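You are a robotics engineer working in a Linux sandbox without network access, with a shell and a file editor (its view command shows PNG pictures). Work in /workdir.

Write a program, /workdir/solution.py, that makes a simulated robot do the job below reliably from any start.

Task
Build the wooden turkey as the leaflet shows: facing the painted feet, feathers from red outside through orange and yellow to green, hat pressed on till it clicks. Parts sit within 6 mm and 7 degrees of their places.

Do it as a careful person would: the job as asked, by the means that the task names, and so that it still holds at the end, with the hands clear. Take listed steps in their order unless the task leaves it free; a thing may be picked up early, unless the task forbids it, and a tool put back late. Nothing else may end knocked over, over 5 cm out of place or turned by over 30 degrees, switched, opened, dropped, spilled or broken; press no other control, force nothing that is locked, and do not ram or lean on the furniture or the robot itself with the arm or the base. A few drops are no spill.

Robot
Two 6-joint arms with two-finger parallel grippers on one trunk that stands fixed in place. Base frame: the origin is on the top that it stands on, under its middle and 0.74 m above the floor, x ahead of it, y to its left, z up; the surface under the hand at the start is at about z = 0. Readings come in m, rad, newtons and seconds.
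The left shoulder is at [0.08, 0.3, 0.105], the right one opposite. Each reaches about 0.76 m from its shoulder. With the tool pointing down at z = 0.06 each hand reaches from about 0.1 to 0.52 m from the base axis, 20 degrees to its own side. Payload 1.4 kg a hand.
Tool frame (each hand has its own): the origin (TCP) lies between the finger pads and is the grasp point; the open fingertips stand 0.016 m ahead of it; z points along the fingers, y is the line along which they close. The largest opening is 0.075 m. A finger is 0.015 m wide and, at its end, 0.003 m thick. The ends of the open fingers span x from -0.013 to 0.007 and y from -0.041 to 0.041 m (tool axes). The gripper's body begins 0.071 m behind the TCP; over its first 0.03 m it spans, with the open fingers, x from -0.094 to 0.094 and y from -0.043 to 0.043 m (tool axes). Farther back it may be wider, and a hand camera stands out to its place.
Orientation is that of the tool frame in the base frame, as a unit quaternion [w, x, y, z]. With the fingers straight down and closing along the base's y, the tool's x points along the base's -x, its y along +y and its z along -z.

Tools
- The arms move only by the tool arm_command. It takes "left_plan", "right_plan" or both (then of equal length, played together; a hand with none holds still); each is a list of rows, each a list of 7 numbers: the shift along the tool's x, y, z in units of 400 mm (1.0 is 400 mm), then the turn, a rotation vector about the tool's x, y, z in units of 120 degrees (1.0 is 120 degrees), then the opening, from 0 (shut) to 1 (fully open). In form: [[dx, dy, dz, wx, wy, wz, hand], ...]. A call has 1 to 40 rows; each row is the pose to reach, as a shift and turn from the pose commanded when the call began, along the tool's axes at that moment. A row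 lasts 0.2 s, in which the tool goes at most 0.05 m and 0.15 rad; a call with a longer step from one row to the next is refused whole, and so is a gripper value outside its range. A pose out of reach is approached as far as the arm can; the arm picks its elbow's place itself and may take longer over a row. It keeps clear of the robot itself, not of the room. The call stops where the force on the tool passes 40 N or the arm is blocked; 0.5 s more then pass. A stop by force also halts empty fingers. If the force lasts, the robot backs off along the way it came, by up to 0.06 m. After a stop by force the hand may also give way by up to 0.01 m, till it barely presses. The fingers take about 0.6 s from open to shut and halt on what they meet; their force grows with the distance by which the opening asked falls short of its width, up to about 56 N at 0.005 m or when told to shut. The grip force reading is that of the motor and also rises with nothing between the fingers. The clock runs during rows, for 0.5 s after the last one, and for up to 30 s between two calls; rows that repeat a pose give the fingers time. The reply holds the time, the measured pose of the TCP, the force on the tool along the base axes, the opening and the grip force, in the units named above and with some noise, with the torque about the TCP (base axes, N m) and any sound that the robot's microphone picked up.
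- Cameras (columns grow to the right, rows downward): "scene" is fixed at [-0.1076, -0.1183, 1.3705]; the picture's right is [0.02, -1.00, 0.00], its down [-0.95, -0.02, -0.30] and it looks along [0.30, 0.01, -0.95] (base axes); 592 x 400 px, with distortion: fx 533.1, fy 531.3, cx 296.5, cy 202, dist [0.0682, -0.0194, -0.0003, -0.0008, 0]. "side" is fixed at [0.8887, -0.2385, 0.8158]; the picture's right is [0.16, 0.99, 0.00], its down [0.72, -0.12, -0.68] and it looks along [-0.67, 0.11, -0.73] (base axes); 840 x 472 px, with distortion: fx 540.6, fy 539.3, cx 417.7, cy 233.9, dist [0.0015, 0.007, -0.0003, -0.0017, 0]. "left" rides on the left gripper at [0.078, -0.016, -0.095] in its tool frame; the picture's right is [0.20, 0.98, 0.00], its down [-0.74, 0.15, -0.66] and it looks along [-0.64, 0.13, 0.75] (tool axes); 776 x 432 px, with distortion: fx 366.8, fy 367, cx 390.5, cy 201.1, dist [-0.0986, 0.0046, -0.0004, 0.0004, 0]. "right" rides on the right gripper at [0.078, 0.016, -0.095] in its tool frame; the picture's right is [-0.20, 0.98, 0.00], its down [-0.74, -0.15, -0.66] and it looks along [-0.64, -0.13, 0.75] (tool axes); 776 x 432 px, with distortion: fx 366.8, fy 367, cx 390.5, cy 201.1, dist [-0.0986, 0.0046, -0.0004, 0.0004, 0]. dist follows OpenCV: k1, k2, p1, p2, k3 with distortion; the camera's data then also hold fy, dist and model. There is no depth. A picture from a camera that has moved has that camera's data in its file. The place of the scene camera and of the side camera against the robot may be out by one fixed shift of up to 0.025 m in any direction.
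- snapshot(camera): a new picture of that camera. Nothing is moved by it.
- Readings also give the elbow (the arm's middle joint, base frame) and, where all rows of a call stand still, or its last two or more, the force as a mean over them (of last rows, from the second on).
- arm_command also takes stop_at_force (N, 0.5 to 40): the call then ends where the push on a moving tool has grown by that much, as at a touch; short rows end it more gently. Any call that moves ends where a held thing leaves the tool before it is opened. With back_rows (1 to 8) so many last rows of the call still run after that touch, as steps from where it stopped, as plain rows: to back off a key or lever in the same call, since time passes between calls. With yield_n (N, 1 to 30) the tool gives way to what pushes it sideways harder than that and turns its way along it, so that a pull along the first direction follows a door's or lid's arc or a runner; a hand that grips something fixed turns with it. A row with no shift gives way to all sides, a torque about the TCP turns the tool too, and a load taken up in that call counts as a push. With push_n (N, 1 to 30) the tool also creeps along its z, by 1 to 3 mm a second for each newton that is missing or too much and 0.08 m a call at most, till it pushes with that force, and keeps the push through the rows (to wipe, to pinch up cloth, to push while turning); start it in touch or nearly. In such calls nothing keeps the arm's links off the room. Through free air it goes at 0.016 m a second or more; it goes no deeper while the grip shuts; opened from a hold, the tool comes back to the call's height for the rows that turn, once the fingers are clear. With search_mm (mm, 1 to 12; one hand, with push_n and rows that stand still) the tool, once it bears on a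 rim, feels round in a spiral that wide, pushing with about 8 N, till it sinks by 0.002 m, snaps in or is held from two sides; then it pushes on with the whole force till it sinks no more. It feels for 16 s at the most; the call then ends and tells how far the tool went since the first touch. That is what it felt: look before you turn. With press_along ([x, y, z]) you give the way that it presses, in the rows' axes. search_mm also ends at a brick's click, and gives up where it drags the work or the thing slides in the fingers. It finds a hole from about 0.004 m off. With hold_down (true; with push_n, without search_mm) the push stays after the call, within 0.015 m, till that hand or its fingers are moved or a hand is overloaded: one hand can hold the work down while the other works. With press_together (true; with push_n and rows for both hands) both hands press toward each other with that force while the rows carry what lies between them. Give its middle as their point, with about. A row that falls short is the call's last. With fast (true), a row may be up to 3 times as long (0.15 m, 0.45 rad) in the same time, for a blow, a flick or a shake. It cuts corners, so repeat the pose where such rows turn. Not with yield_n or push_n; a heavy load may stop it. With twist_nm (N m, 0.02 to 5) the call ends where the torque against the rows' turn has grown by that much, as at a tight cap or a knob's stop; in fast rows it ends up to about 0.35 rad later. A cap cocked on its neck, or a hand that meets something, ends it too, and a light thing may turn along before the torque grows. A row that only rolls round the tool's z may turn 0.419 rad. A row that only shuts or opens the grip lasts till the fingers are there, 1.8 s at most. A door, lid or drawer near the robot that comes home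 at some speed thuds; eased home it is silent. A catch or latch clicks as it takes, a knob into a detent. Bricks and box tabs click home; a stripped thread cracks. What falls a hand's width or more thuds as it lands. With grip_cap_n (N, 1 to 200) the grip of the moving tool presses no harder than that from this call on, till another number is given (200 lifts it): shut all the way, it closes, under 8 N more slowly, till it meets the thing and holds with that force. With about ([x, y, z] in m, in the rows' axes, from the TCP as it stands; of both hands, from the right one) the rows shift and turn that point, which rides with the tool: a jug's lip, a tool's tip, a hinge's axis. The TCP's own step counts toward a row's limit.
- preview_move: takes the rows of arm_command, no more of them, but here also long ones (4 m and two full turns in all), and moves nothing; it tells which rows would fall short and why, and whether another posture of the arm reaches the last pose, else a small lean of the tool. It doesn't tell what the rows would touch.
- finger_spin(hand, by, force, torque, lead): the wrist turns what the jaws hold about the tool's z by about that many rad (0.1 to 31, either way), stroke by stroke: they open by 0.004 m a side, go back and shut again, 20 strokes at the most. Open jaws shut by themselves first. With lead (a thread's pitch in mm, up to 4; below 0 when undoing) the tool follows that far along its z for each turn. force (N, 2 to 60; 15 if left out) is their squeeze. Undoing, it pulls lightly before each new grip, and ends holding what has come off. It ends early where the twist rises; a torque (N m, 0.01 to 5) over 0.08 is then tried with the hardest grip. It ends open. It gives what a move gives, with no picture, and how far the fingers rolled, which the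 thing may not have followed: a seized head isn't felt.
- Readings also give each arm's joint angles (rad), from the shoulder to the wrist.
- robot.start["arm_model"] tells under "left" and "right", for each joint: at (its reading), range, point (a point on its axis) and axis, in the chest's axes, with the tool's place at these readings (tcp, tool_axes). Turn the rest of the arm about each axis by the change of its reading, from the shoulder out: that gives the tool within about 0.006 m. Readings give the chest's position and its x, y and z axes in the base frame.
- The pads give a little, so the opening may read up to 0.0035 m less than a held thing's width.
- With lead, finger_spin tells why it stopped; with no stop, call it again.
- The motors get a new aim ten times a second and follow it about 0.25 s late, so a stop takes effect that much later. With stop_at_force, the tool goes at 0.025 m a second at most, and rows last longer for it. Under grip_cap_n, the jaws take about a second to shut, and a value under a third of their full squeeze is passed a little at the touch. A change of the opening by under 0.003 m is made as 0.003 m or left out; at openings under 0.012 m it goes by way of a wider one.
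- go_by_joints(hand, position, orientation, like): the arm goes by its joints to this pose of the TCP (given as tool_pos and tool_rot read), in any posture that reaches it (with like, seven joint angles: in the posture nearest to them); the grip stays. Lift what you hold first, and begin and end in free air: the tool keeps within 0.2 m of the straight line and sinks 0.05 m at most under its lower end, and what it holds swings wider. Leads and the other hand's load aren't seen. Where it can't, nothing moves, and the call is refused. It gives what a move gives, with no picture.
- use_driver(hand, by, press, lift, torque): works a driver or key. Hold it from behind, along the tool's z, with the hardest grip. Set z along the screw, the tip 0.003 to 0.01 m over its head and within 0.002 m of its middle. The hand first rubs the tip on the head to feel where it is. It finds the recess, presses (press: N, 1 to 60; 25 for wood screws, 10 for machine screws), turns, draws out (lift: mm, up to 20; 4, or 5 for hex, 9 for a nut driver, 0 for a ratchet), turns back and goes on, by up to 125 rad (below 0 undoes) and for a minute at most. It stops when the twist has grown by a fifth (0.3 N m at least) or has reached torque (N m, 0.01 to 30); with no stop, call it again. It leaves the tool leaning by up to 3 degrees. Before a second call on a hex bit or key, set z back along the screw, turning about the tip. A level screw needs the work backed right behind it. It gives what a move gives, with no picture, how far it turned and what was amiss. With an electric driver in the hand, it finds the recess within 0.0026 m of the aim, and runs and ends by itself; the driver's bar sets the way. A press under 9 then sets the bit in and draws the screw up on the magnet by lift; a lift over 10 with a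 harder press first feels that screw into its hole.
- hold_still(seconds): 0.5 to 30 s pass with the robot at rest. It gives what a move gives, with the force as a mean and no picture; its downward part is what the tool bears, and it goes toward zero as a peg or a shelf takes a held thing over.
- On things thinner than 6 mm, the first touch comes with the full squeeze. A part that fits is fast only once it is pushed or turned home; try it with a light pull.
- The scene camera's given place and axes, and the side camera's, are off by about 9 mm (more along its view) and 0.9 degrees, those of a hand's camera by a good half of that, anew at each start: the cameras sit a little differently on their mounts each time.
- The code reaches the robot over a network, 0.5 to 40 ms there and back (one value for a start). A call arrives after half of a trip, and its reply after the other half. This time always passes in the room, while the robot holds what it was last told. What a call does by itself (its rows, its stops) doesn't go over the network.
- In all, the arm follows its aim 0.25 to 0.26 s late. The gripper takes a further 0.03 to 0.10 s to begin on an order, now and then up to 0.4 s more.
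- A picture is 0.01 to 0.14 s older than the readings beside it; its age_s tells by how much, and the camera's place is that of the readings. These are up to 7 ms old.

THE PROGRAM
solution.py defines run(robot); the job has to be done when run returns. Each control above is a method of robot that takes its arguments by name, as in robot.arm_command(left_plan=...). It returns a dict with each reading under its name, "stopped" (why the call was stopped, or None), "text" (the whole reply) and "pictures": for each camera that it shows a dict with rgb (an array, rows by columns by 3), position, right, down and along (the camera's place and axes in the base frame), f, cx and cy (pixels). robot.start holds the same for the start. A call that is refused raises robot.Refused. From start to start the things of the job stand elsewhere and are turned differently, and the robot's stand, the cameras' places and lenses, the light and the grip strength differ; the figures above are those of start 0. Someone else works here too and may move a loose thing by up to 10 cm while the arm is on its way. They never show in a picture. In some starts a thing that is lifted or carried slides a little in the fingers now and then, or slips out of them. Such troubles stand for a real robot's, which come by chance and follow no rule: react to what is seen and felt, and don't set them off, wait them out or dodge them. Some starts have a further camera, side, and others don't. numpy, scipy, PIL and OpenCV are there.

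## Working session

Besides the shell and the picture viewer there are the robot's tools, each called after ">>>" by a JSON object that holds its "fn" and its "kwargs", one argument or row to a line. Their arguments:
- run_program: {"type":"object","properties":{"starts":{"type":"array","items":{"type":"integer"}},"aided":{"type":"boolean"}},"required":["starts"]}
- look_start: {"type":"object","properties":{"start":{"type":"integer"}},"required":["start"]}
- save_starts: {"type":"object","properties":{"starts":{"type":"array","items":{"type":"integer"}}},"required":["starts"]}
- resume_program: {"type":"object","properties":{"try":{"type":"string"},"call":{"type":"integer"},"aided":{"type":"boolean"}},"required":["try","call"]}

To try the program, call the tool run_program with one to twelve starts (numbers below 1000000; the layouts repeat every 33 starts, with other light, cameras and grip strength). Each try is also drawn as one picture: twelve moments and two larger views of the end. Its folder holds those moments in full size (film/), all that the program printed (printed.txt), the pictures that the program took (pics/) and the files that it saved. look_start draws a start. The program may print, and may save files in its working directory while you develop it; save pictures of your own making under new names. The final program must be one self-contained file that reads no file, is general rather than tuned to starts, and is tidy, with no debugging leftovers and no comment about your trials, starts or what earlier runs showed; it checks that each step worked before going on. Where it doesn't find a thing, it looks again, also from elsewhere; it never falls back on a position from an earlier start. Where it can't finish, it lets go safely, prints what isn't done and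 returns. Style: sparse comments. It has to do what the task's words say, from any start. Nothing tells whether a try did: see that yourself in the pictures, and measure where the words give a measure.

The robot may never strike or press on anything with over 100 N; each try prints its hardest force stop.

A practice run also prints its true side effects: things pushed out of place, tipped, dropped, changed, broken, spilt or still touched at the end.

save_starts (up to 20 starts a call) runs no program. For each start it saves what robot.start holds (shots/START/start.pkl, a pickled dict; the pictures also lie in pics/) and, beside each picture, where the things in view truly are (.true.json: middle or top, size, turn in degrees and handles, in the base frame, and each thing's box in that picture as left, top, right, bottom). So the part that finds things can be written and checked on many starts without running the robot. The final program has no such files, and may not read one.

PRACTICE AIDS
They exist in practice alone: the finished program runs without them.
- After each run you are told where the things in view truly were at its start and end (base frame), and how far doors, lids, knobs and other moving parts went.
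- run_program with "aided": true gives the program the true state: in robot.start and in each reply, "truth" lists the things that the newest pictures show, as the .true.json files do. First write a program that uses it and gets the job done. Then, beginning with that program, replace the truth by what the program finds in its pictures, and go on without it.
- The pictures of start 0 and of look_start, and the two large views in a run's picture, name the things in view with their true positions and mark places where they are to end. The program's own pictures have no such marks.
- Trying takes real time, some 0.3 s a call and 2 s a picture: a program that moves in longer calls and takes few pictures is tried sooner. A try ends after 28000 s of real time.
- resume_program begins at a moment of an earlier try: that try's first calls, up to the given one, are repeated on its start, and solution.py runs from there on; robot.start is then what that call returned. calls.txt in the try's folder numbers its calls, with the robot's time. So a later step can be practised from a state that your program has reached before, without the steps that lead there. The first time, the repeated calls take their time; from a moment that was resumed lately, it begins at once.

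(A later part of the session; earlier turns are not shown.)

```bash
cd /workdir; cat src/d_vision.py src/e_world.py
```

```text
from c_kit import *

# ---------------------------------------------------------------- pictures

# Per paint, against the table's grey: log(R/G) and log(G/B), the direction in which they vary, their spread
# along and across it, log brightness and its spread.
COLOURS = np.array([
    [0.00, 0.00, 60, 0.05, 0.03, -0.15, 0.40],
    [-0.04, -0.06, 55, 0.06, 0.035, -0.90, 0.28],
    [0.21, 0.11, 42, 0.07, 0.03, -0.50, 0.35],
    [0.15, 0.30, 62, 0.06, 0.03, -0.05, 0.38],
    [0.30, 0.24, 60, 0.09, 0.035, -0.55, 0.38],
    [0.32, 0.36, 68, 0.09, 0.035, -0.20, 0.38],
    [0.04, 0.09, 62, 0.07, 0.03, 0.10, 0.38],
    [0.82, 0.08, 8, 0.22, 0.09, -0.70, 0.45],
    [0.55, 0.64, 60, 0.15, 0.06, -0.45, 0.42],
    [0.19, 0.90, 85, 0.21, 0.06, -0.35, 0.42],
    [-0.20, 0.42, 115, 0.14, 0.10, -0.55, 0.42],
    [0.00, -0.02, 60, 0.05, 0.03, 0.35, 0.22]])
LIGHT = len(PAINTS)


def colour_table():
    u, v, light = np.meshgrid(np.linspace(-0.8, 1.8, 105), np.linspace(-0.6, 2.0, 105), np.linspace(-2, 1, 16), indexing="ij")
    odds = []
    for cu, cv, direction, along, across, level, shading in COLOURS:
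        d = math.cos(rad(direction)), math.sin(rad(direction))
        a, b = (u - cu) * d[0] + (v - cv) * d[1], (v - cv) * d[0] - (u - cu) * d[1]
        odds.append((1 + ((a / along) ** 2 + (b / across) ** 2 + ((light - level) / shading) ** 2) / 6) ** -4.5)
    odds = np.array(odds).reshape(len(COLOURS), -1)
    return (odds / (0.35 * odds.sum(0) + 0.65 * odds.max(0) + 0.002)).astype(np.float32)


COLOUR_TABLE = colour_table()


class View:
    """One picture, with its lens and maps of how well each pixel fits each paint."""

    def __init__(self, name, picture, balance):
        self.name = name
        self.rgb = picture["rgb"].astype(np.float32)
        self.height, self.width = self.rgb.shape[:2]
        self.f = np.array([picture["f"], picture.get("fy", picture["f"])])
        self.centre = np.array([picture["cx"], picture["cy"]])
        self.dist = np.asarray(picture.get("dist", np.zeros(5)), float)
        axes = np.column_stack([picture["right"], picture["down"], picture["along"]])
        self.given = pose(picture["position"], Rotation.from_matrix(axes).as_matrix())
        log = np.log(cv2.GaussianBlur(self.rgb, (0, 0), 0.7) + 10)
        u, v, light = log[..., 0] - log[..., 1], log[..., 1] - log[..., 2], log.mean(-1)
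        plain = ((np.hypot(u - 0.05, v - 0.05) < 0.17) & (light > 4.3))[::4, ::4]
        if plain.sum() > 200:
            balance += plain.mean() * np.array([np.median(m[::4, ::4][plain]) for m in (u, v, light)] + [1])
        u0, v0, light0 = balance[:3] / balance[3]
        cells = [np.clip(np.rint((m - low) / size), 0, top).astype(np.int32)
                 for m, low, size, top in ((u, u0 - 0.8, 0.025, 104), (v, v0 - 0.6, 0.025, 104), (light, light0 - 2, 0.2, 15))]
        self.cell = (cells[0] * 105 + cells[1]) * 16 + cells[2]
        self.light = light
        self.cache = {}

    def layer(self, index, blur=0):
        if (index, blur) not in self.cache:
            if blur:
                self.cache[index, blur] = cv2.GaussianBlur(self.layer(index), (0, 0), blur)
            else:
                self.cache[index, blur] = self.light * 2.5 if index == LIGHT else COLOUR_TABLE[index][self.cell]
        return self.cache[index, blur]

    def bend(self, xy):
        k1, k2, p1, p2, k3 = self.dist
        x, y = xy[..., 0], xy[..., 1]
        r2 = np.minimum(x * x + y * y, 2.5)
        g = 1 + r2 * (k1 + r2 * (k2 + r2 * k3))
        return np.stack([x * g + 2 * p1 * x * y + p2 * (r2 + 2 * x * x), y * g + 2 * p2 * x * y + p1 * (r2 + 2 * y * y)], -1)

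    def pixel(self, points):
        return self.bend(points[..., :2] / np.maximum(points[..., 2:], 1e-3)) * self.f + self.centre

    def ray(self, pixels):
        goal = (np.asarray(pixels, float) - self.centre) / self.f
        xy = goal.copy()
        for _ in range(14):
            xy += goal - self.bend(xy)
        return np.concatenate([xy, np.ones(xy.shape[:-1] + (1,))], -1)

    def inside(self, pixels, border=3):
        return ((pixels >= border) & (pixels <= [self.width - 1 - border, self.height - 1 - border])).all(-1)

    @staticmethod
    def read(image, pixels):
        flat = pixels.reshape(len(pixels), -1, 2).astype(np.float32)
        out = cv2.remap(image, flat, None, cv2.INTER_LINEAR, borderMode=cv2.BORDER_REPLICATE)
        return out.reshape(pixels.shape[:-1] + image.shape[2:])


def cast(rays, scene):
    """For rays from the camera (z = 1): depth and paint of the first solid hit. scene lists (shape, pose in the camera)."""
    depth, paint = np.full(len(rays), np.inf), np.full(len(rays), -1)
    dirs = unit(rays)
    for shape, T in scene:
        for solid in shape.solids:
            c = T[:3, :3] @ solid.middle + T[:3, 3]
            near = np.flatnonzero(c @ c - np.maximum(dirs @ c, 0) ** 2 < solid.radius ** 2)
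            if not len(near):
                continue
            normals = solid.normals @ T[:3, :3].T
            slope = rays[near] @ normals.T
            t = (normals @ T[:3, 3] - solid.offsets) / np.where(np.abs(slope) < 1e-9, 1e-9, slope)
            enter = np.where(slope < 0, t, -np.inf).max(1)
            hit = (enter < np.where(slope >= 0, t, np.inf).min(1)) & (enter > 0) & (enter < depth[near])
            depth[near[hit]], paint[near[hit]] = enter[hit], solid.paint
    return depth, paint


class Outline:
    """The edge samples of one shape that a view should show."""

    def __init__(self, view, shape, T, scene):
        self.view, self.made = view, T
        eye = inv(T)[:3, 3]
        sight = unit(eye - shape.points)
        front1, front2 = (shape.n1 * sight).sum(1), (shape.n2 * sight).sum(1)
        rim = (front1 > 0) != (front2 > 0)
        P = apply(T, shape.points)
        px = view.pixel(P)
        along = view.pixel(P + shape.tangent @ T[:3, :3].T) - px
        keep = rim | ((front1 > 0) & (shape.kind == SHARP)) | ((front1 > 0.2) & (shape.kind == MARK))
        keep &= (P[:, 2] > 0.02) & view.inside(px)
        length = np.linalg.norm(along, axis=1)
        keep &= shape.rank * np.clip(length[keep].sum() / 250, 2.0, 5.0) < length
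        i = np.flatnonzero(keep)
        if not len(i):
            self.index, self.weight = i, np.zeros(0)
            return
        P, px, rim, kind = P[i], px[i], rim[i], shape.kind[i]
        normal = unit(along[i][:, ::-1] * [1, -1])
        w1, w2 = (((view.pixel(P + w[i] @ T[:3, :3].T) - px) * normal).sum(1) for w in (shape.w1, shape.w2))
        normal *= np.where(np.where(front1[i] > front2[i], w1, w2) > 0, -1, 1)[:, None]
        wide = np.minimum(np.abs(w1), np.abs(w2))
        keep = rim | (wide > np.where(kind == MARK, 2.0, 3.5))
        slack = 0.0015 + 4 * P[:, 2] / view.f[0]
        own = cast(P / P[:, 2:], scene)[0]
        depth, behind = cast(view.ray(np.concatenate([px + 2.5 * normal, px - 2.5 * normal])), scene)
        outer, inner = depth.reshape(2, -1)
        keep &= (own > P[:, 2] - 0.0006) & (outer > P[:, 2] - 2 * slack) & (inner > P[:, 2] - 3 * slack)
        same = behind[:len(i)] == shape.paint[i]
        keep &= ~(same & (kind != MARK) & (np.abs(outer - P[:, 2]) < slack) & (rim | (wide < 5)))
        i = i[keep]
        self.index, self.points, self.tangent = i, shape.points[i], unit(shape.tangent[i])
        self.normal, self.wide = normal[keep], np.where(kind == MARK, wide, 99)[keep]
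        self.vague = (kind != MARK)[keep] & (same | ~rim)[keep]
        self.layer = np.where(self.vague | (kind[keep] == MARK), LIGHT, shape.paint[i])
        self.sign = np.where(kind[keep] == MARK, shape.tone[i], 1)
        self.weight = np.where(self.vague, 0.3, 1.0)

    def __len__(self):
        return len(self.index)

    def pixels(self, T):
        return self.view.pixel(apply(T, self.points))

    def contrast(self, pixels, reach, blur=0, rows=slice(None)):
        """How much each sample's two sides differ as they should, for pixels of shape (samples, ..., 2)."""
        out = np.zeros(pixels.shape[:-1], np.float32)
        layers, lift = self.layer[rows], (-1,) + (1,) * (pixels.ndim - 2)
        offset = (self.normal[rows] * reach).reshape(lift + (2,))
        for layer in np.unique(layers):
            k = layers == layer
            image = self.view.layer(layer, blur)
            out[k] = self.view.read(image, pixels[k] - offset[k]) - self.view.read(image, pixels[k] + offset[k])
        out = np.where(self.vague[rows].reshape(lift), np.abs(out), out * self.sign[rows].reshape(lift))
        return np.clip(out, -0.5, 1) * self.view.inside(pixels, 1)

    def measure(self, T, blur):
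        """Find each sample's edge along its normal. Keeps the rays of what was found, and a weight for each."""
        view = self.view
        reach = int(2 * blur + 3)
        steps = np.arange(-reach, reach + 0.1, 0.5)
        px = self.pixels(T)
        line = px[:, None] + steps[:, None] * self.normal[:, None]
        side = (self.normal[:, ::-1] * [1, -1])[:, None]
        rgb = sum(view.read(view.rgb, line + s * side) for s in (-2, -1, 0, 1, 2)) / 5
        rgb = cv2.blur(rgb, (2, 1), anchor=(0, 0))
        slope = rgb[:, 2:-1] - rgb[:, :-3]
        mean = cv2.blur(rgb, (13, 1))[:, 1:-2]
        shade = (slope * unit(mean)).sum(-1)
        strength = np.sqrt(np.maximum(3 * (slope ** 2).sum(-1) - 2.5 * shade ** 2, 0))
        steps, line = steps[1:-2] + 0.25, line[:, 1:-2] + 0.25 * self.normal[:, None]
        peak = np.zeros(strength.shape, bool)
        peak[:, 1:-1] = (strength[:, 1:-1] >= strength[:, :-2]) & (strength[:, 1:-1] > strength[:, 2:])
        crisp = np.minimum(strength / (0.1 * mean.mean(-1) + 3), 1.5)
        quality = peak * crisp * np.clip(0.1 + 1.5 * self.contrast(line, 1.8), 0, 1)
        best = np.clip((quality * np.exp(-0.5 * (steps / blur) ** 2)).argmax(1), 1, len(steps) - 2)
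        k = np.arange(len(best))
        a, b, c = (strength[k, best + d] for d in (-1, 0, 1))
        shift = steps[best] + 0.5 * np.clip((a - c) / (2 * (a - 2 * b + c) - 1e-6), -0.5, 0.5)
        self.found = view.ray(px + shift[:, None] * self.normal)
        self.quality = np.clip((quality[k, best] - 0.1) * 2, 0, 1) * view.inside(px)

    def residuals(self, T):
        """Distances in pixels from the found edges, and their derivatives by a step of T in the shape's own axes."""
        P, R = apply(T, self.points), T[:3, :3]
        plane = np.cross(P, self.tangent @ R.T)
        plane /= np.linalg.norm(plane[:, :2], axis=1, keepdims=True) + 1e-12
        plane *= np.sign((plane[:, :2] * self.normal).sum(1))[:, None] * self.view.f[0]
        pull = plane @ R / P[:, 2:]
        return (plane * self.found).sum(1), np.hstack([pull, np.cross(self.points, pull)])

    def normal_equations(self, T, blur):
        """Information and pull for a step of T; a swelling of the whole outline is allowed for."""
        r, J = self.residuals(T)
        w = self.quality * self.weight / (1 + (r / (0.6 * blur)) ** 2) ** 2
        w *= 1 / 0.5 ** 2 / (1 + w.sum() / 50)
        J = np.column_stack([J, ~self.vague])
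        H, b = J.T @ (J * w[:, None]), J.T @ (w * r)
        share = H[:6, 6] / (H[6, 6] + 1 / 0.25 ** 2)
        return H[:6, :6] - np.outer(share, H[6, :6]), b[:6] - share * b[6]

    def motion(self, T):
        """Derivatives of the samples' pixels by a step of T, shape (samples, 2, 6)."""
        base = self.pixels(T)
        return np.stack([(self.pixels(T @ step(d)) - base) / 1e-5 for d in np.eye(6) * 1e-5], -1)

    def support(self, T):
        """The share of the samples that lie on an edge of the right kind."""
        self.measure(T, 1.2)
        near = (np.abs(self.residuals(T)[0]) < 1.2) & (self.quality > 0.2)
        return float((near * self.weight).sum() / (self.weight.sum() + 1e-9))


def search(outline, T, modes, rng):
    """The normal vector z for which the outline at T @ step(modes @ z) fits the picture best, and how far it may stray in pixels."""
    rows = np.flatnonzero(rng.random(len(outline)) < 220 / len(outline))
    base, flow = outline.pixels(T)[rows], outline.motion(T)[rows] @ modes
    across = (flow * outline.normal[rows][:, :, None]).sum(1)
    _, sizes, axes = np.linalg.svd(across / math.sqrt(len(rows)), full_matrices=False)
    count = int((sizes > 0.6).sum())
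    if count == 0:
        return np.zeros(6), sizes[0]
    sizes, axes = sizes[:count], axes[:count]
    flow = (flow @ axes.T).astype(np.float32)
    weight = outline.weight[rows] / outline.weight[rows].sum()
    crowd = rng.normal(size=(600 if sizes[0] > 3 else 200, count)) * 1.3
    crowd[0] = 0
    for reach in (12, 8, 5, 3.5, 2.5, 1.8, 1.8):
        if reach > max(2.0, sizes[0]):
            continue
        pixels = base[:, None] + np.swapaxes(flow @ crowd.T.astype(np.float32), 1, 2)
        score = weight @ outline.contrast(pixels, reach, round(reach / 2) if reach > 2 else 0, rows) - 0.005 * (crowd ** 2).sum(1)
        best, size = crowd[np.argsort(-score)[:24]], len(crowd) * 2 // 3 if len(crowd) > 450 else len(crowd) - 24
        jitter = np.minimum(0.6 * reach / sizes, 0.7) * rng.uniform(0.2, 1.2, (size, 1))
        crowd = np.concatenate([best, best[rng.integers(0, 24, size) ** 2 // 24] + rng.normal(size=(size, count)) * jitter])
    return crowd[0] @ axes, sizes[0]


class Fit:
    """Where a shape shows in a view, near the pose T (in the camera) with covariance S."""

    def __init__(self, view, shape, T, S, others, rng):
        self.support = self.size = 0.0
        modes, guess = root(S), T
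        outline = Outline(view, shape, T, others + [(shape, T)])
        if outline.weight.sum() < 10:
            return
        z, self.stray = search(outline, T, modes, rng)
        for blur in (2.0, 1.3, 1.0):
            T = guess @ step(modes @ z)
            if np.abs(outline.pixels(T) - outline.pixels(outline.made)).max() > 2.5:
                outline = Outline(view, shape, T, others + [(shape, T)])
                if outline.weight.sum() < 10:
                    return
            outline.measure(T, blur)
            for _ in range(3):
                self.information, pull = outline.normal_equations(guess @ step(modes @ z), blur)
                z = z + np.linalg.solve(np.eye(6) + modes.T @ self.information @ modes, modes.T @ pull - z)
        self.pose = guess @ step(modes @ z)
        self.pull = outline.normal_equations(self.pose, 1.0)[1]
        self.outline, self.surprise = outline, float(z @ z)
        self.size, self.support = outline.weight.sum(), outline.support(self.pose)

    def good(self, least=0.55):
        return self.support > least and self.support * self.size > 10 + 1.5 * min(self.stray, 20)
from d_vision import *

# ---------------------------------------------------------------- what is believed of the world

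STATES = 220
FLEX = np.array([0, 2, 2, 8, 8, 8]) / 1000
DRIFT = np.array([2, 1.5, 1.5, 3, 3, 4]) / 1000
BACKLASH = 0.003


class Belief:
    """A Kalman filter over the errors of the arms, the cameras and the things."""

    def __init__(self):
        self.P, self.parts, self.used = np.zeros((STATES, STATES)), [], 0

    def allot(self, owner, cov):
        slot = slice(self.used, self.used + len(cov))
        self.used, self.P[slot, slot] = slot.stop, cov
        self.parts.append(owner)
        return slot

    def relative(self, base, node):
        """The pose of node in base, and the step in its own axes per change of the state."""
        T = node.pose()
        return inv(base.pose()) @ T, adjoint(inv(T)) @ (node.slope() - base.slope())

    def doubt(self, base, node):
        J = self.relative(base, node)[1]
        return J @ self.P @ J.T

    def update(self, base, node, measured, H, pull=0):
        """Take in that node stands at the measured pose in base, with information H."""
        total = np.zeros(STATES)
        for _ in range(3):
            T, J = self.relative(base, node)
            PJ = self.P @ J.T
            gain = PJ @ np.linalg.inv(np.eye(6) + H @ J @ PJ)
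            change = gain @ (H @ (unstep(inv(T) @ measured) + J @ total) + pull) - total
            for part in self.parts:
                part.correct(change[part.slot])
            total += change
            if np.abs(change).max() < 0.004:
                break
        self.P -= gain @ H @ PJ.T
        self.P = (self.P + self.P.T) / 2


class Node:
    """A pose that is known up to a small step, relative to a parent."""

    def __init__(self, belief, parent, local, cov):
        self.belief, self.parent, self.local = belief, parent, local
        self.slot = belief.allot(self, cov)

    def pose(self):
        return self.local if self.parent is None else self.parent.pose() @ self.local

    def slope(self):
        J = np.zeros((6, STATES)) if self.parent is None else self.parent.slope()
        J[:, self.slot] = adjoint(self.pose())
        return J

    def correct(self, change):
        self.local = self.local @ step(change)

    def loosen(self, cov):
        self.belief.P[self.slot, self.slot] += cov

    def reset(self, parent, local, cov):
        self.parent, self.local = parent, local
        self.belief.P[self.slot] = self.belief.P[:, self.slot] = 0
        self.loosen(cov)

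    def rebase(self, parent, relabel=np.eye(4)):
        """Hang the node on another parent where it is, perhaps with its axes turned by a symmetry."""
        T, J = self.belief.relative(parent, self)
        F = np.eye(STATES)
        F[self.slot] = adjoint(inv(relabel)) @ J
        self.belief.P = F @ self.belief.P @ F.T
        self.parent, self.local = parent, T @ relabel


class Arm:
    """An arm's tool frame, from its readings and what is learnt of their errors."""

    def __init__(self, belief, hand):
        self.hand, self.belief = hand, belief
        self.foot = Node(belief, None, pose(FOOT[hand]), spread(12, 0.9))
        self.errors = np.concatenate([np.zeros(6), FLEX, np.zeros(6)])
        self.slot = belief.allot(self, np.diag(np.concatenate([[0.025] * 3, [0.045] * 3, 0.5 * FLEX, DRIFT]) ** 2))
        self.q, self.slack, self.torques = None, np.zeros(6), np.zeros(6)
        self.width, self.held, self.cached = OPENING, None, None

    def base(self):
        return self.foot.local @ pose(-FOOT[self.hand])

    def read(self, tool):
        q = inverse(self.hand, tool)[0]
        moved = q - (q if self.q is None else self.q)
        self.q, self.cached = q, None
        self.torques = gravity_torques(link_frames(self.hand, q), self.held.kind.mass if self.held else 0)
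        self.slack = self.slack_after(moved, self.torques)
        keep = np.exp(-np.abs(moved) / 0.15 - np.abs(moved).max() / 0.5)
        drift, P = np.arange(self.slot.stop - 6, self.slot.stop), self.belief.P
        self.errors[12:] *= keep
        P[drift] *= keep[:, None]
        P[:, drift] *= keep
        P[drift, drift] += (1 - keep ** 2) * DRIFT ** 2

    def slack_after(self, moved, torques):
        return np.where(np.abs(torques) > 0.05, np.sign(torques) * BACKLASH, np.clip(self.slack - moved, -BACKLASH, BACKLASH))

    def bend(self, torques):
        return self.errors[:6] + self.errors[6:12] * torques + self.errors[12:]

    def angles(self):
        """The joints' true angles."""
        return self.q + self.bend(self.torques) + self.slack

    def frames(self, angles=None):
        if angles is not None:
            return self.base() @ link_frames(self.hand, angles)
        if self.cached is None:
            self.cached = self.frames(self.angles())
        return self.cached

    def pose(self):
        return self.frames()[6]

    def slope(self):
        J, twists = self.foot.slope(), joint_twists(self.frames())
        J[:, self.slot] = np.hstack([twists, twists * self.torques, twists])
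        return J

    def correct(self, change):
        self.errors += change
        self.cached = None

    def solve(self, T):
        """True joint angles for tool poses, and their room to the ends of both the joints and their readings."""
        q, room = inverse(self.hand, inv(self.base()) @ T)
        reading = q - self.errors[:6]
        return q, np.minimum(room, np.minimum(reading - Q_LOW, Q_HIGH - reading).min(-1))

    def shapes(self, angles=None):
        return arm_shapes(self.hand, self.frames(angles), self.width)


class Thing(Node):
    def __init__(self, belief, name):
        super().__init__(belief, None, np.eye(4), spread(0, 0))
        self.name, self.kind, self.shape = name, KINDS[name], KINDS[name].shape
        self.found = self.placed = False
        self.misses = self.sightings = 0

    def middle(self):
        return apply(self.pose(), self.shape.middle)

    def level_spread(self, T, mm, degrees, rise=0.3, tilt=None):
        """Covariance of a slide and a turn on a level top, for the thing at T."""
        tilt = (self.kind.wobble if self.kind.grasps else 0.1) if tilt is None else tilt
        A = adjoint(inv(T) @ pose(apply(T, self.shape.middle)))
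        return A @ spread(np.array([mm, mm, rise]), np.array([tilt, tilt, degrees])) @ A.T

    def play(self):
        """Covariance of the part's pose in a socket."""
        lean = np.array([1.0, 0.5, 0.4] if self.kind.mass > 0.1 else [2.0, 2.5, 2.5])
        A = adjoint(pose(-Z * self.kind.tenon / 2))
        return A @ spread(0.3, lean) @ A.T


class World:
    def __init__(self, start):
        self.rng = np.random.default_rng(0)
        self.belief = belief = Belief()
        self.ground = Node(belief, None, np.eye(4), spread(0, 0))
        self.arms = {hand: Arm(belief, hand) for hand in HANDS}
        self.things = [Thing(belief, name) for name in
                       ("stand", "rack", "quiver", "leaflet", "tail", "body", "wing", "wing", "head", "hat", "green") + FEATHERS[:3] * 2]
        self.cameras, self.mounts, self.balance = {}, {}, {}
        self.take_readings(start)
        for name, picture in start["pictures"].items():
            self.balance[name] = np.array([0.05, 0.05, 4.8, 1]) * 0.1
            view = View(name, picture, self.balance[name])
            if name not in HANDS:
                self.cameras[name] = Node(belief, None, view.given, spread(np.array([12, 12, 16]), 0.9))
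                continue
            model = start["arm_model"][name]
            tool = frame(np.add(model["tcp"], start["chest position"]), *np.array(model["tool_axes"])[[2, 1]])
            self.mounts[name] = inv(tool) @ view.given
            self.cameras[name] = Node(belief, self.arms[name], self.mounts[name], spread(np.array([3.5, 3.5, 5]), 0.4))
            self.see_fingers(view)

    def named(self, name):
        return [t for t in self.things if t.name == name]

    def take_readings(self, reply):
        for hand, arm in self.arms.items():
            R = Rotation.from_quat(np.roll(reply[hand + "_tool_rot"], -1)).as_matrix()
            arm.read(pose(reply[hand + "_tool_pos"], R))
            arm.width = reply[hand + "_gripper_width"]

    def view_of(self, name, picture):
        view = View(name, picture, self.balance[name])
        if name in HANDS:
            self.arms[name].read(view.given @ inv(self.mounts[name]))
        return view

    def scene(self, name, without=None, C=None):
        """All that is known to be there, as shapes with poses in a camera."""
        C = inv(self.cameras[name].pose() if C is None else C)
        shapes = [(t.shape, t.pose()) for t in self.things if t.found and t is not without] + [(POLE, np.eye(4))]
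        for hand, arm in self.arms.items():
            shapes += [(s, T) for s, T in arm.shapes() if hand != name or s is not CAMERA[hand]] + [(FOOT_SHAPE, arm.foot.local)]
        return [(s, C @ T) for s, T in shapes]

    def see_fingers(self, view):
        """The open fingers' outlines tell how the camera sits on the hand."""
        arm, camera = self.arms[view.name], self.cameras[view.name]
        shape = open_fingers(round(arm.width, 3))
        T, J = self.belief.relative(camera, arm)
        fit = Fit(view, shape, T, J @ self.belief.P @ J.T, [(PALM, T)], self.rng)
        if fit.good(0.4):
            self.take_in(camera, arm, fit, spread(0.5, 0.2))

    def take_in(self, camera, node, fit, floor):
        soften = np.linalg.inv(np.eye(6) + fit.information @ floor)
        self.belief.update(camera, node, fit.pose, soften @ fit.information, soften @ fit.pull)

    def fit(self, view, thing, extra=0):
        T, J = self.belief.relative(self.cameras[view.name], thing)
        S = J @ self.belief.P @ J.T + spread(0.15, 0.1) + extra
        return Fit(view, thing.shape, T, S, self.scene(view.name, thing), self.rng)

    def track(self, view, thing):
        """Look for a thing where it should be, then around there. True: seen, False: missed, None: cannot tell."""
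        fit = self.fit(view, thing)
        if fit.size < 10:
            return None
        if fit.support < 0.8 or fit.surprise > 16:
            wider = self.leeway(thing)
            second = self.fit(view, thing, wider)
            if second.good(0.6) and second.support > fit.support + 0.12:
                thing.loosen(wider)
                fit = second
        if fit.good():
            self.take_in(self.cameras[view.name], thing, fit, spread(0.12, 0.12))
            thing.misses, thing.sightings = 0, thing.sightings + 1
            return True
        if fit.size > 35 and fit.support < 0.4:
            thing.misses += 1
            return False
        return None

    def leeway(self, thing):
        """How far a thing may have been nudged or have slid unnoticed."""
        if thing.parent is None:
            return thing.level_spread(thing.pose(), 8, 6)
        if isinstance(thing.parent, Arm):
            A = adjoint(inv(thing.local))
            return A @ spread(np.array([4, 0.3, 4]), np.array([0.7, 8, 0.7])) @ A.T
        return 2 * thing.play()

    def observe(self, view, only=None):
        return {t: self.track(view, t) for t in self.things if t.found and (t.name != "leaflet" if only is None else t in only)}
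```

```bash
cd /workdir; cat src/f_find.py src/g_space.py src/h_plan.py
```

```text
from e_world import *

# ---------------------------------------------------------------- finding things anywhere

AREA = ((-0.1, 0.85), (-0.9, 0.9))


class Finder:
    """Looks in one view for things whose place is not known."""

    def __init__(self, world, view):
        self.world, self.view = world, view
        self.camera = world.cameras[view.name]

    def hidden(self, paint):
        """Mask of the pixels that show the robot, or known things of this paint."""
        view = self.view
        grid = np.stack(np.meshgrid(np.arange(1, view.width, 4), np.arange(1, view.height, 4)), -1)
        seen = cast(view.ray(grid.reshape(-1, 2)), self.world.scene(view.name))[1].reshape(grid.shape[:2])
        robot = np.isin(seen, [PAINTS.index("grey"), PAINTS.index("black")]).astype(np.uint8)
        mask = (seen == paint) | (cv2.dilate(robot, np.ones((3, 3), np.uint8)) > 0)
        return np.kron(mask, np.ones((4, 4), bool))[:view.height, :view.width]

    def on_tops(self, kind):
        """Poses at rest on the table where the picture has a patch of the kind's colour and shape."""
        view, C = self.view, self.camera.pose()
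        cell = max(0.002, kind.shape.radius / 28)
        evidence = np.where(self.hidden(kind.paint), 0, view.layer(kind.paint) - 0.3).astype(np.float32)
        out = []
        for rest in kind.rests:
            level = apply(rest, kind.shape.middle)[2]
            origin = np.array([AREA[0][0], AREA[1][0]])
            xy = np.stack(np.meshgrid(np.arange(*AREA[0], cell), np.arange(*AREA[1], cell)), -1).astype(np.float32)
            P = apply(inv(C), np.dstack([xy, np.full(xy.shape[:2], level)]))
            px = view.pixel(P).astype(np.float32)
            top = cv2.remap(evidence, px, None, cv2.INTER_LINEAR) * (P[..., 2] > 0.05) * (np.abs(P[..., :2]).max(-1) < 1.3 * P[..., 2])
            soft = cv2.GaussianBlur(np.maximum(top, 0), (0, 0), 0.3 * kind.shape.radius / cell)
            size = int(kind.shape.radius / cell)
            peaks = np.argwhere((soft == cv2.dilate(soft, np.ones((size, size), np.uint8))) & (soft > 0.03))
            pad = 3 * size
            top = np.pad(top.astype(np.float32), pad)
            for row, col in peaks[np.argsort(-soft[tuple(peaks.T)])[:5]]:
                spot = origin + np.array([col, row]) * cell
                for yaw in np.arange(0, 2 * math.pi / self.symmetry(kind, rest), rad(12)):
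                    T = pose([*spot, 0], rot(Z * yaw)) @ rest
                    stamp = self.stamp(kind.shape, T, level, spot, cell, 2 * size)
                    scores = cv2.matchTemplate(top[row:row + 2 * pad + 1, col:col + 2 * pad + 1], stamp, cv2.TM_CCORR)
                    _, score, _, where = cv2.minMaxLoc(scores)
                    out.append((score, shifted(T, [*((np.array(where) - size) * cell), 0]), None))
        return out

    @staticmethod
    def symmetry(kind, rest):
        return len(kind.turns) if rest[2, 2] > 0.99 else 1

    def stamp(self, shape, T, level, spot, cell, half):
        """The shape's shadow from the camera on a level plane: weights that reward it filled and its surround empty."""
        eye, mask = self.camera.pose()[:3, 3], np.zeros((2 * half + 1,) * 2, np.uint8)
        for solid in shape.solids:
            if solid.paint == shape.solids[0].paint:
                P = apply(T, solid.corners) - eye
                flat = (eye + P * ((level - eye[2]) / np.minimum(P[:, 2:], -0.01)))[:, :2]
                cv2.fillConvexPoly(mask, cv2.convexHull(np.rint(((flat - spot) / cell + half) * 8).astype(np.int32)), 1, shift=3)
        ring = cv2.dilate(mask, np.ones((7, 7), np.uint8)) - mask
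        return (mask / max(mask.sum(), 1) - 0.7 * ring / max(ring.sum(), 1)).astype(np.float32)

    def in_holders(self, thing):
        """Poses in the holders' free sockets, by how well the picture's colour fits there."""
        out, C = [], inv(self.camera.pose())
        scene = self.world.scene(self.view.name)
        for holder in self.world.things:
            for name, socket in HOLDS.get(holder.name, ()) if holder.found else ():
                for T in (holder.pose() @ t @ socket for t in holder.kind.turns):
                    if name != ("feather" if thing.name in FEATHERS else thing.name) or self.taken(thing, T, holder):
                        continue
                    P = apply(C @ T, (thing.shape.probes[thing.shape.probes[:, 2] > 0.005] - thing.shape.middle) * 0.8 + thing.shape.middle)
                    px = self.view.pixel(P)
                    shown = (P[:, 2] > 0.03) & self.view.inside(px)
                    shown[shown] = cast(P[shown] / P[shown, 2:], scene)[0] > P[shown, 2]
                    if shown.mean() > 0.4:
                        out.append((self.view.read(self.view.layer(thing.kind.paint), px[shown]).mean() - 0.1, T, holder))
        return out

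    def taken(self, thing, T, holder=None):
        """Would the thing at T cut into another one?"""
        points = apply(T, np.vstack([thing.shape.middle, (thing.shape.corners + thing.shape.middle) / 2]))
        return any(t.shape.distance(apply(inv(t.pose()), points)).min() < -0.001 for t in self.world.things
                   if t.found and t is not thing and t is not holder)

    def find(self, thing):
        world, view, best = self.world, self.view, None
        guesses = sorted(self.in_holders(thing) + self.on_tops(thing.kind), key=lambda g: -g[0])
        tried = []
        for score, T, holder in guesses:
            if score < 0.15 or len(tried) == 5 or (best and score < 0.6 * best[3]):
                break
            if self.taken(thing, T, holder) or any(d < 0.02 and a < 0.45 for d, a in (gap(T, U) for U in tried)):
                continue
            tried.append(T)
            if holder:
                thing.reset(holder, inv(holder.pose()) @ T, thing.play())
            else:
                thing.reset(None, T, thing.level_spread(T, 4 + 40 * thing.shape.radius, 7))
            fit = world.fit(view, thing)
            merit = fit.support + 0.5 * score + (0.1 if holder else 0)
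            if fit.good(0.6) and (best is None or merit > best[0]):
                best = merit, fit, holder, score, T
        if best is None:
            return False
        _, fit, holder, _, T = best
        if holder:
            thing.reset(holder, inv(holder.pose()) @ T, thing.play())
        else:
            thing.reset(None, T, thing.level_spread(T, 60, 20))
        world.take_in(self.camera, thing, fit, spread(0.3, 0.3))
        thing.found, thing.misses, thing.sightings, thing.support = True, 0, 1, fit.support
        return True

    def find_missing(self):
        absent = set()
        for thing in self.world.things:
            if not thing.found and thing.name not in absent and not self.find(thing):
                absent.add(thing.name)
from f_find import *

# ---------------------------------------------------------------- free space and paths

SLAB = lump(box((-2000, 2000), (-2000, 2000), (-500, 0)))
SLACKS = (0, 0, 0.001, 0.001, 0.003, 0.003, 0.005, 0.006, 0.008, 0.01, 0.01)
FAR = 0.03
PARKED = np.array([0, -0.75, 1.85, 1.2, 0, 0])


def clearance(movers, obstacles, cap=FAR):
    """Least distance, up to cap, for each of n moments. Both lists hold (shape, pose, slack); movers have n poses."""
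    out = np.full(len(movers[0][1]), cap)
    to_local = inv(np.array([np.broadcast_to(T, movers[0][1].shape) for _, T, _ in obstacles])
                   if any(T.ndim == 3 for _, T, _ in obstacles) else np.array([T[None] for _, T, _ in obstacles]))
    middles, halves, slacks = (np.array(c)[:, None] for c in zip(*[(s.middle, s.half, k) for s, _, k in obstacles]))
    for shape, T, slack in movers:
        centre = T[:, :3, :3] @ shape.middle + T[:, :3, 3]
        local = (to_local[..., :3, :3] @ centre[..., None])[..., 0] + to_local[..., :3, 3]
        apart = np.linalg.norm(np.maximum(np.abs(local - middles) - halves, 0), axis=-1) - shape.radius - slack - slacks
        for m in np.flatnonzero((apart < out).any(1)):
            n = np.flatnonzero((apart[m] < out) & (out > -0.004))
            if len(n):
                M = (to_local[m, n] if to_local.shape[1] > 1 else to_local[m]) @ T[n]
                points = shape.probes @ np.swapaxes(M[:, :3, :3], 1, 2) + M[:, None, :3, 3]
                both = slack + slacks[m, 0]
                out[n] = np.minimum(out[n], obstacles[m][0].distance(points, cap + both).min(1) - both)
    return out


def slackened(shapes, extra=0.0):
    return [(s, T, k + extra) for (s, T), k in zip(shapes, SLACKS)]


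class Space:
    """Where one arm is free to be. The other arm counts where it stands, unless alone is set."""

    def __init__(self, world, hand, alone=False, ignore=()):
        self.world, self.arm = world, world.arms[hand]
        self.other = other = world.arms[HANDS[hand == "left"]]
        self.things = [t for t in world.things if t.found and t is not self.arm.held and t not in ignore
                       and not (alone and t is other.held)]
        edges = np.concatenate([apply(t.pose(), t.shape.corners)[:, 1] for t in world.things if t.found] + [[0.39, -0.8]])
        self.fixed = [(SLAB, np.eye(4), 0), (POLE, np.eye(4), 0.012), (FOOT_SHAPE, other.foot.local, 0.005),
                      (SLAB, frame([0, edges.max() + 0.07, 0], -Y, Z), 0), (SLAB, frame([0, edges.min() - 0.1, 0], Y, Z), 0),
                      (SLAB, frame([-0.25, 0, 0], X, Z), 0)]
        if not alone:
            self.fixed += slackened(other.shapes(), 0.002)

    def obstacles(self, without=()):
        return self.fixed + [(t.shape, t.pose(), 0.012 if t.name == "leaflet" else 0) for t in self.things if t not in without]

    def of_arm(self, Q, width, cap=FAR, extra=()):
        """Clearance of the arm at true joint angles Q from the room and from itself."""
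        frames = self.arm.frames(Q)
        shapes = slackened(arm_shapes(self.arm.hand, frames, width))
        out = clearance(shapes, self.obstacles() + list(extra), cap)
        own = [(LINK_SHAPES[1], frames[:, 1], -0.004), (FOOT_SHAPE, self.arm.foot.local, 0)]
        out = np.minimum(out, clearance(shapes[:8] + shapes[10:], own, cap) + 0.003)
        out = np.minimum(out, clearance(shapes[7:8], [(LINK_SHAPES[2], frames[:, 2], -0.015)], cap) + 0.003)
        ahead = (frames[:, 4, :2, 3] - self.arm.foot.local[:2, 3]) * np.column_stack([np.cos(Q[:, 0]), np.sin(Q[:, 0])])
        return np.where(ahead.sum(1) > 0.05, out, -1)

    def of_load(self, Q, shape, local, cap=FAR):
        frames = self.arm.frames(Q)
        own = [(LINK_SHAPES[i], frames[:, i], 0) for i in (1, 2)] + [(FOOT_SHAPE, self.arm.foot.local, 0)]
        load = [(shape, frames[:, 6] @ local, 0)]
        return np.minimum(clearance(load, self.obstacles(), cap), clearance(load, own, cap))

    def at(self, Q, cap=FAR):
        out, held = self.of_arm(Q, self.arm.width, cap), self.arm.held
        return out if held is None else np.minimum(out, self.of_load(Q, held.shape, held.local, cap))

    def path(self, goal, margin=0.02):
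        """Corners of a free path in joint space from where the arm is, or None."""
        start, rng = self.arm.angles(), self.world.rng
        ends = np.array([start, goal])
        at_ends = np.minimum(self.at(ends), margin) - 0.0015
        offsets = self.arm.errors[:6]
        low, high = Q_LOW + np.maximum(offsets, 0) + 0.06, Q_HIGH + np.minimum(offsets, 0) - 0.06

        def reach(a, b):
            """The share of the way from a to b that is free."""
            Q = between(a, b)
            needed = np.minimum((at_ends + 0.12 * sweep(Q[:, None] - ends)).min(1), margin)
            for part in np.array_split(np.arange(len(Q)), len(Q) // 25 + 1):
                blocked = self.at(Q[part], margin + 0.001) < needed[part]
                if blocked.any():
                    return max(part[blocked.argmax()] - 2, 0) / len(Q)
            return 1.0

        def shorten(corners):
            out = corners[:1]
            while len(corners) > 1:
                k = next(k for k in range(len(corners) - 1, 0, -1) if k == 1 or reach(corners[0], corners[k]) == 1)
                corners = corners[k:]
                out.append(corners[0])
            return out

        if reach(start, goal) == 1:
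            return [start, goal]
        trees = [[[start]], [[goal]]]
        for attempt in range(260):
            grown, met = trees[attempt % 2], trees[1 - attempt % 2]
            aim = self.escape(grown[0][0], attempt // 2, low, high)
            if aim is None:
                mix = rng.uniform(0, 1, 6)
                aim = np.clip(mix * start + (1 - mix) * goal + rng.normal(size=6) * (0.3 + attempt / 250) - 0.3 * np.eye(6)[1], low, high)
            branch = grown[0] if attempt < 8 else min(grown, key=lambda b: sweep(b[-1] - aim))
            share = reach(branch[-1], aim)
            if share * sweep(aim - branch[-1]) < 0.02:
                continue
            branch = branch + [branch[-1] + share * (aim - branch[-1])]
            grown.append(branch)
            for other in sorted(met, key=lambda b: sweep(b[-1] - branch[-1]))[:2]:
                if reach(branch[-1], other[-1]) == 1:
                    corners = branch + other[::-1]
                    return shorten(corners if attempt % 2 == 0 else corners[::-1])
        return None

    def escape(self, q, attempt, low, high):
        """Likely first moves out of a tight place."""
        if attempt in (0, 3):
            return np.clip(q - np.eye(6)[1] * (0.5 + 0.1 * attempt), low, high)
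        if attempt in (1, 2):
            T = self.arm.frames(q)[6]
            out, room = self.arm.solve(shifted(T, 0.08 * (Z if attempt == 1 else -T[:3, 2])))
            return np.clip(out, low, high) if room > -0.3 else None
        return None


def sweep(change):
    """About how far parts of the arm move for a change of the joint angles."""
    return np.linalg.norm(change * [0.5, 0.5, 0.45, 0.3, 0.25, 0.16], axis=-1)


def between(a, b, spacing=0.014):
    return np.linspace(a, b, int(sweep(b - a) / spacing) + 2)
from g_space import *

# ---------------------------------------------------------------- choosing grasps

STANDOFF = 0.055
HOVER = 0.014
HANDOVER_COST = 1.6


def squeeze_cost(room, clear):
    """Cost of little room to the joints' ends and little clearance; infinite where there is too little."""
    cost = (np.maximum(0.3 - room, 0) / 0.2) ** 2 + (np.maximum(0.008 - clear, 0) / 0.005) ** 2
    return np.where((room > 0.03) & (clear > 0.0012), cost, np.inf)


class Hold:
    """One way for a hand to hold a part at a site: the tool stands at site @ turn @ grasp."""

    def __init__(self, hand, grasp, turn, cost, opening=OPENING, back=None):
        self.hand, self.grasp, self.turn, self.cost, self.opening, self.back = hand, grasp, turn, cost, opening, back

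    def tool(self, site):
        return site @ self.turn @ self.grasp.pose


class Site:
    """A pose where a part stands or is to stand, and the straight way out of it."""

    def __init__(self, thing, T, socket, seating=False):
        self.thing, self.pose, self.seating = thing, T, seating
        self.axis = T[:3, 2] if socket else Z
        self.rise = (thing.kind.tenon if socket else 0.015) + HOVER


def holds(world, site, hand, grasps):
    """The ways in which the hand can reach a site with these grasps, take or leave the part and go, cheapest first."""
    thing, arm = site.thing, world.arms[hand]
    space = Space(world, hand, alone=True, ignore=[thing])
    pairs = [(g, t) for g in grasps for t in thing.kind.turns]
    tools = np.array([site.pose @ t @ g.pose for g, t in pairs])
    stages = [arm.solve(shifted(tools, site.axis * site.rise * s)) for s in (0, 0.5, 1)]
    room = np.min([r for _, r in stages], 0)
    out = []
    for width in {g.width for g in grasps}:
        k = np.array([i for i, (g, _) in enumerate(pairs) if g.width == width and room[i] > 0.03], int)
        clear = np.full(len(k), 0.012)
        for Q, _ in stages:
            if len(k):
                clear = np.minimum(clear, space.of_arm(Q[k], width, 0.012))
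                k, clear = k[clear > 0.0012], clear[clear > 0.0012]
        best = [None] * len(k)
        for gape in (0.03, 0.016, 0.008):
            opening = min(width + gape, OPENING)
            for way, length in ((0, STANDOFF), (1, STANDOFF), (0, 0.6 * STANDOFF), (6, STANDOFF), (1, 0.6 * STANDOFF)):
                j = np.array([j for j, b in enumerate(best) if b is None or b.cost > pairs[k[j]][0].cost
                              + squeeze_cost(room[k[j]], clear[j]) + 1.0], int)
                if not len(j):
                    continue
                T = tools[k[j]]
                back = unit(-T[:, :3, 2] + way * 1.5 * site.axis) * length
                solved = [arm.solve(shifted(T, back * s)) for s in (0, 0.3, 0.6, 1)]
                free = space.of_arm(np.concatenate([q for q, _ in solved]), opening, 0.012, [(thing.shape, site.pose, -0.002)])
                free = free.reshape(4, -1).min(0)
                costs = squeeze_cost(np.minimum(room[k[j]], solved[-1][1] + 0.03), np.minimum(clear[j], free))
                costs += 0.1 * min(way, 2) + 10 * (STANDOFF - length) + 8 * (0.03 - gape)
                for i, cost, b in zip(j, costs, back):
                    grasp, turn_ = pairs[k[i]]
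                    if np.isfinite(cost) and (best[i] is None or cost + grasp.cost < best[i].cost):
                        best[i] = Hold(hand, grasp, turn_, cost + grasp.cost, opening, b)
        out += [b for b in best if b]
    for hold in out:
        slant = 1 + hold.tool(site.pose)[:3, 2] @ site.axis
        hold.cost += slant * (0.9 if site.seating else 0.3)
    return sorted(out, key=lambda h: h.cost)


class Meeting:
    """A pose of the part at which one hand passes it to the other."""

    def __init__(self, site, giver, taker):
        self.site, self.giver, self.taker = site, giver, taker


def with_standoff(hand, T, width, gape):
    """The gripper's shapes shut and open on its way to the poses T."""
    backed = np.concatenate([T @ pose(-Z * d) for d in (0, 0.02, 0.04)])
    return [slackened(hand_shapes(hand, backed, w)) for w in (width, min(width + gape, OPENING))]


def apart(giver, takers):
    """Clearance between a holding gripper and others that come to the same part, when they come and when it leaves."""
    hand, width = takers[0].hand, takers[0].grasp.width
    T = np.array([t.turn @ t.grasp.pose for t in takers])
    shut = slackened(hand_shapes(giver.hand, giver.grasp.pose, giver.grasp.width))
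    out = clearance(with_standoff(hand, T, width, 0.024)[1], shut, 0.012).reshape(3, -1).min(0)
    k = np.flatnonzero(out > 0.002)
    if len(k):
        local = inv(T[k]) @ giver.grasp.pose
        still = slackened(hand_shapes(hand, np.eye(4), width))
        for shapes in with_standoff(giver.hand, local, giver.grasp.width, 0.016):
            out[k] = np.minimum(out[k], clearance(shapes, still, 0.012).reshape(3, -1).min(0))
    return out


def meeting(world, thing, giver, taker):
    """A pose of the part that both hands reach well, or None."""
    count, rng = 2500, world.rng
    sites = np.tile(np.eye(4), (count, 1, 1))
    sites[:, :3, :3] = Rotation.random(count, rng).as_matrix()
    sites[:, :3, 3] = rng.uniform([0.2, -0.14, 0.2], [0.46, 0.14, 0.42], (count, 3))
    k, room, angles = np.arange(count), np.full(count, 0.45), {}
    for hold in (giver, taker):
        for back in (0, STANDOFF):
            q, r = world.arms[hold.hand].solve(hold.tool(sites[k]) @ pose(-Z * back))
            angles[hold.hand, back] = np.zeros((count, 6))
            angles[hold.hand, back][k], room[k] = q, np.minimum(room[k], r)
            k = k[room[k] > 0.1]
    k = k[np.argsort(-room[k] + 0.3 * sites[k, 2, 3])[:14]]
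    if not len(k):
        return None
    clear = np.full(len(k), 0.025)
    for hold, other in ((giver, taker), (taker, giver)):
        space = Space(world, hold.hand, alone=True, ignore=[thing])
        standing = slackened(space.other.shapes(angles[other.hand, 0][k]))
        for back in (0, STANDOFF):
            Q = angles[hold.hand, back][k]
            clear = np.minimum(clear, space.of_arm(Q, hold.grasp.width + 0.024, 0.025))
            clear = np.minimum(clear, clearance(slackened(space.arm.shapes(Q))[8:], standing, 0.025))
        clear = np.minimum(clear, clearance([(thing.shape, sites[k], 0)], space.obstacles() + standing[8:], 0.025))
    best = np.argmax(np.minimum(clear, 0.02) * 20 + room[k] - 9 * (clear < 0.01))
    return Meeting(sites[k[best]], giver, taker) if clear[best] >= 0.01 else None


class Router:
    """Finds the chain of grasps that takes a part to its goal."""

    def __init__(self, world, thing, goal):
        self.world, self.thing = world, thing
        self.grasps = thing.kind.grasps
        self.ends = {hand: {} for hand in HANDS}
        self.goal = goal
        for hand in HANDS:
            for hold in holds(world, goal, hand, self.grasps):
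                self.ends[hand].setdefault(hold.grasp, hold)

    def takers(self, giver, costs):
        """Holds of the other hand, among the grasps in costs, that can take the part over; cheapest first."""
        hand = HANDS[giver.hand == "left"]
        options = [Hold(hand, g, t, c) for g, c in costs.items() for t in self.thing.kind.turns[:2]
                   if (t @ g.pose)[:3, 2] @ giver.grasp.pose[:3, 2] < 0.5]
        out = []
        for width in {h.grasp.width for h in options}:
            group = [h for h in options if h.grasp.width == width]
            for hold, clear in zip(group, apart(giver, group)):
                hold.cost += float(squeeze_cost(1, clear - 0.002)) + HANDOVER_COST
                hold.opening = min(width + 0.024, OPENING)
                out.append(hold)
        return sorted((h for h in out if np.isfinite(h.cost)), key=lambda h: h.cost)

    def pass_once(self, giver, limit=np.inf):
        """Cost and meeting for a hand-over after which the part can be set in."""
        ends = self.ends[HANDS[giver.hand == "left"]]
        for taker in self.takers(giver, {g: h.cost for g, h in ends.items() if h.cost + HANDOVER_COST < limit})[:6]:
            found = taker.cost < limit and meeting(self.world, self.thing, giver, taker)
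            if found:
                return taker.cost, found
        return np.inf, None

    def pass_twice(self, giver):
        takers = self.takers(giver, {g: g.cost for g in self.grasps}) if self.ends[giver.hand] else []
        for i in np.argsort([t.cost + self.world.rng.uniform(0, 1) for t in takers])[:25]:
            cost, _ = self.pass_once(takers[i])
            found = np.isfinite(cost) and meeting(self.world, self.thing, giver, takers[i])
            if found:
                return takers[i].cost + cost, found
        return np.inf, None

    def first_hold(self, site):
        """The best hold to pick the part up with, and the cost of the whole chain."""
        starts = {}
        for hold in sorted((h for hand in HANDS for h in holds(self.world, site, hand, self.grasps)), key=lambda h: h.cost):
            starts.setdefault((hold.hand, hold.grasp), hold)
        starts = list(starts.values())
        direct = [(h.cost + self.ends[h.hand][h.grasp].cost - h.grasp.cost, h) for h in starts if h.grasp in self.ends[h.hand]]
        best, choice = min(direct, key=lambda d: d[0], default=(np.inf, None))
        for hand in HANDS:
            options = [h for h in starts if h.hand == hand]
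            for hold in options[:4] + options[4::max(1, len(options) // 6)]:
                if hold.cost + HANDOVER_COST + 0.3 < best:
                    cost = hold.cost + self.pass_once(hold, best - hold.cost - 0.3)[0]
                    best, choice = (cost, hold) if cost < best else (best, choice)
        for hold in starts[:4] + starts[4::8] if choice is None else ():
            cost = hold.cost + self.pass_twice(hold)[0]
            if np.isfinite(cost):
                return hold, cost
        return choice, best


def build_steps(world):
    """The leaflet's steps: the kind of part, what it goes into, and the socket."""
    stand, tail, body, head = (world.named(n)[0] for n in ("stand", "tail", "body", "head"))
    steps = [("tail", stand, TAIL_SLOT), ("body", stand, BODY_SLOT)] + [("wing", body, s) for s in WING_SOCKETS]
    steps += [("head", body, NECK_SOCKET), ("hat", head, HAT_SEAT)]
    return steps + [(FEATHERS[3 - abs(k)], tail, FAN_SOCKETS[k]) for k in (-3, 3, -2, 2, -1, 1, 0)]
```

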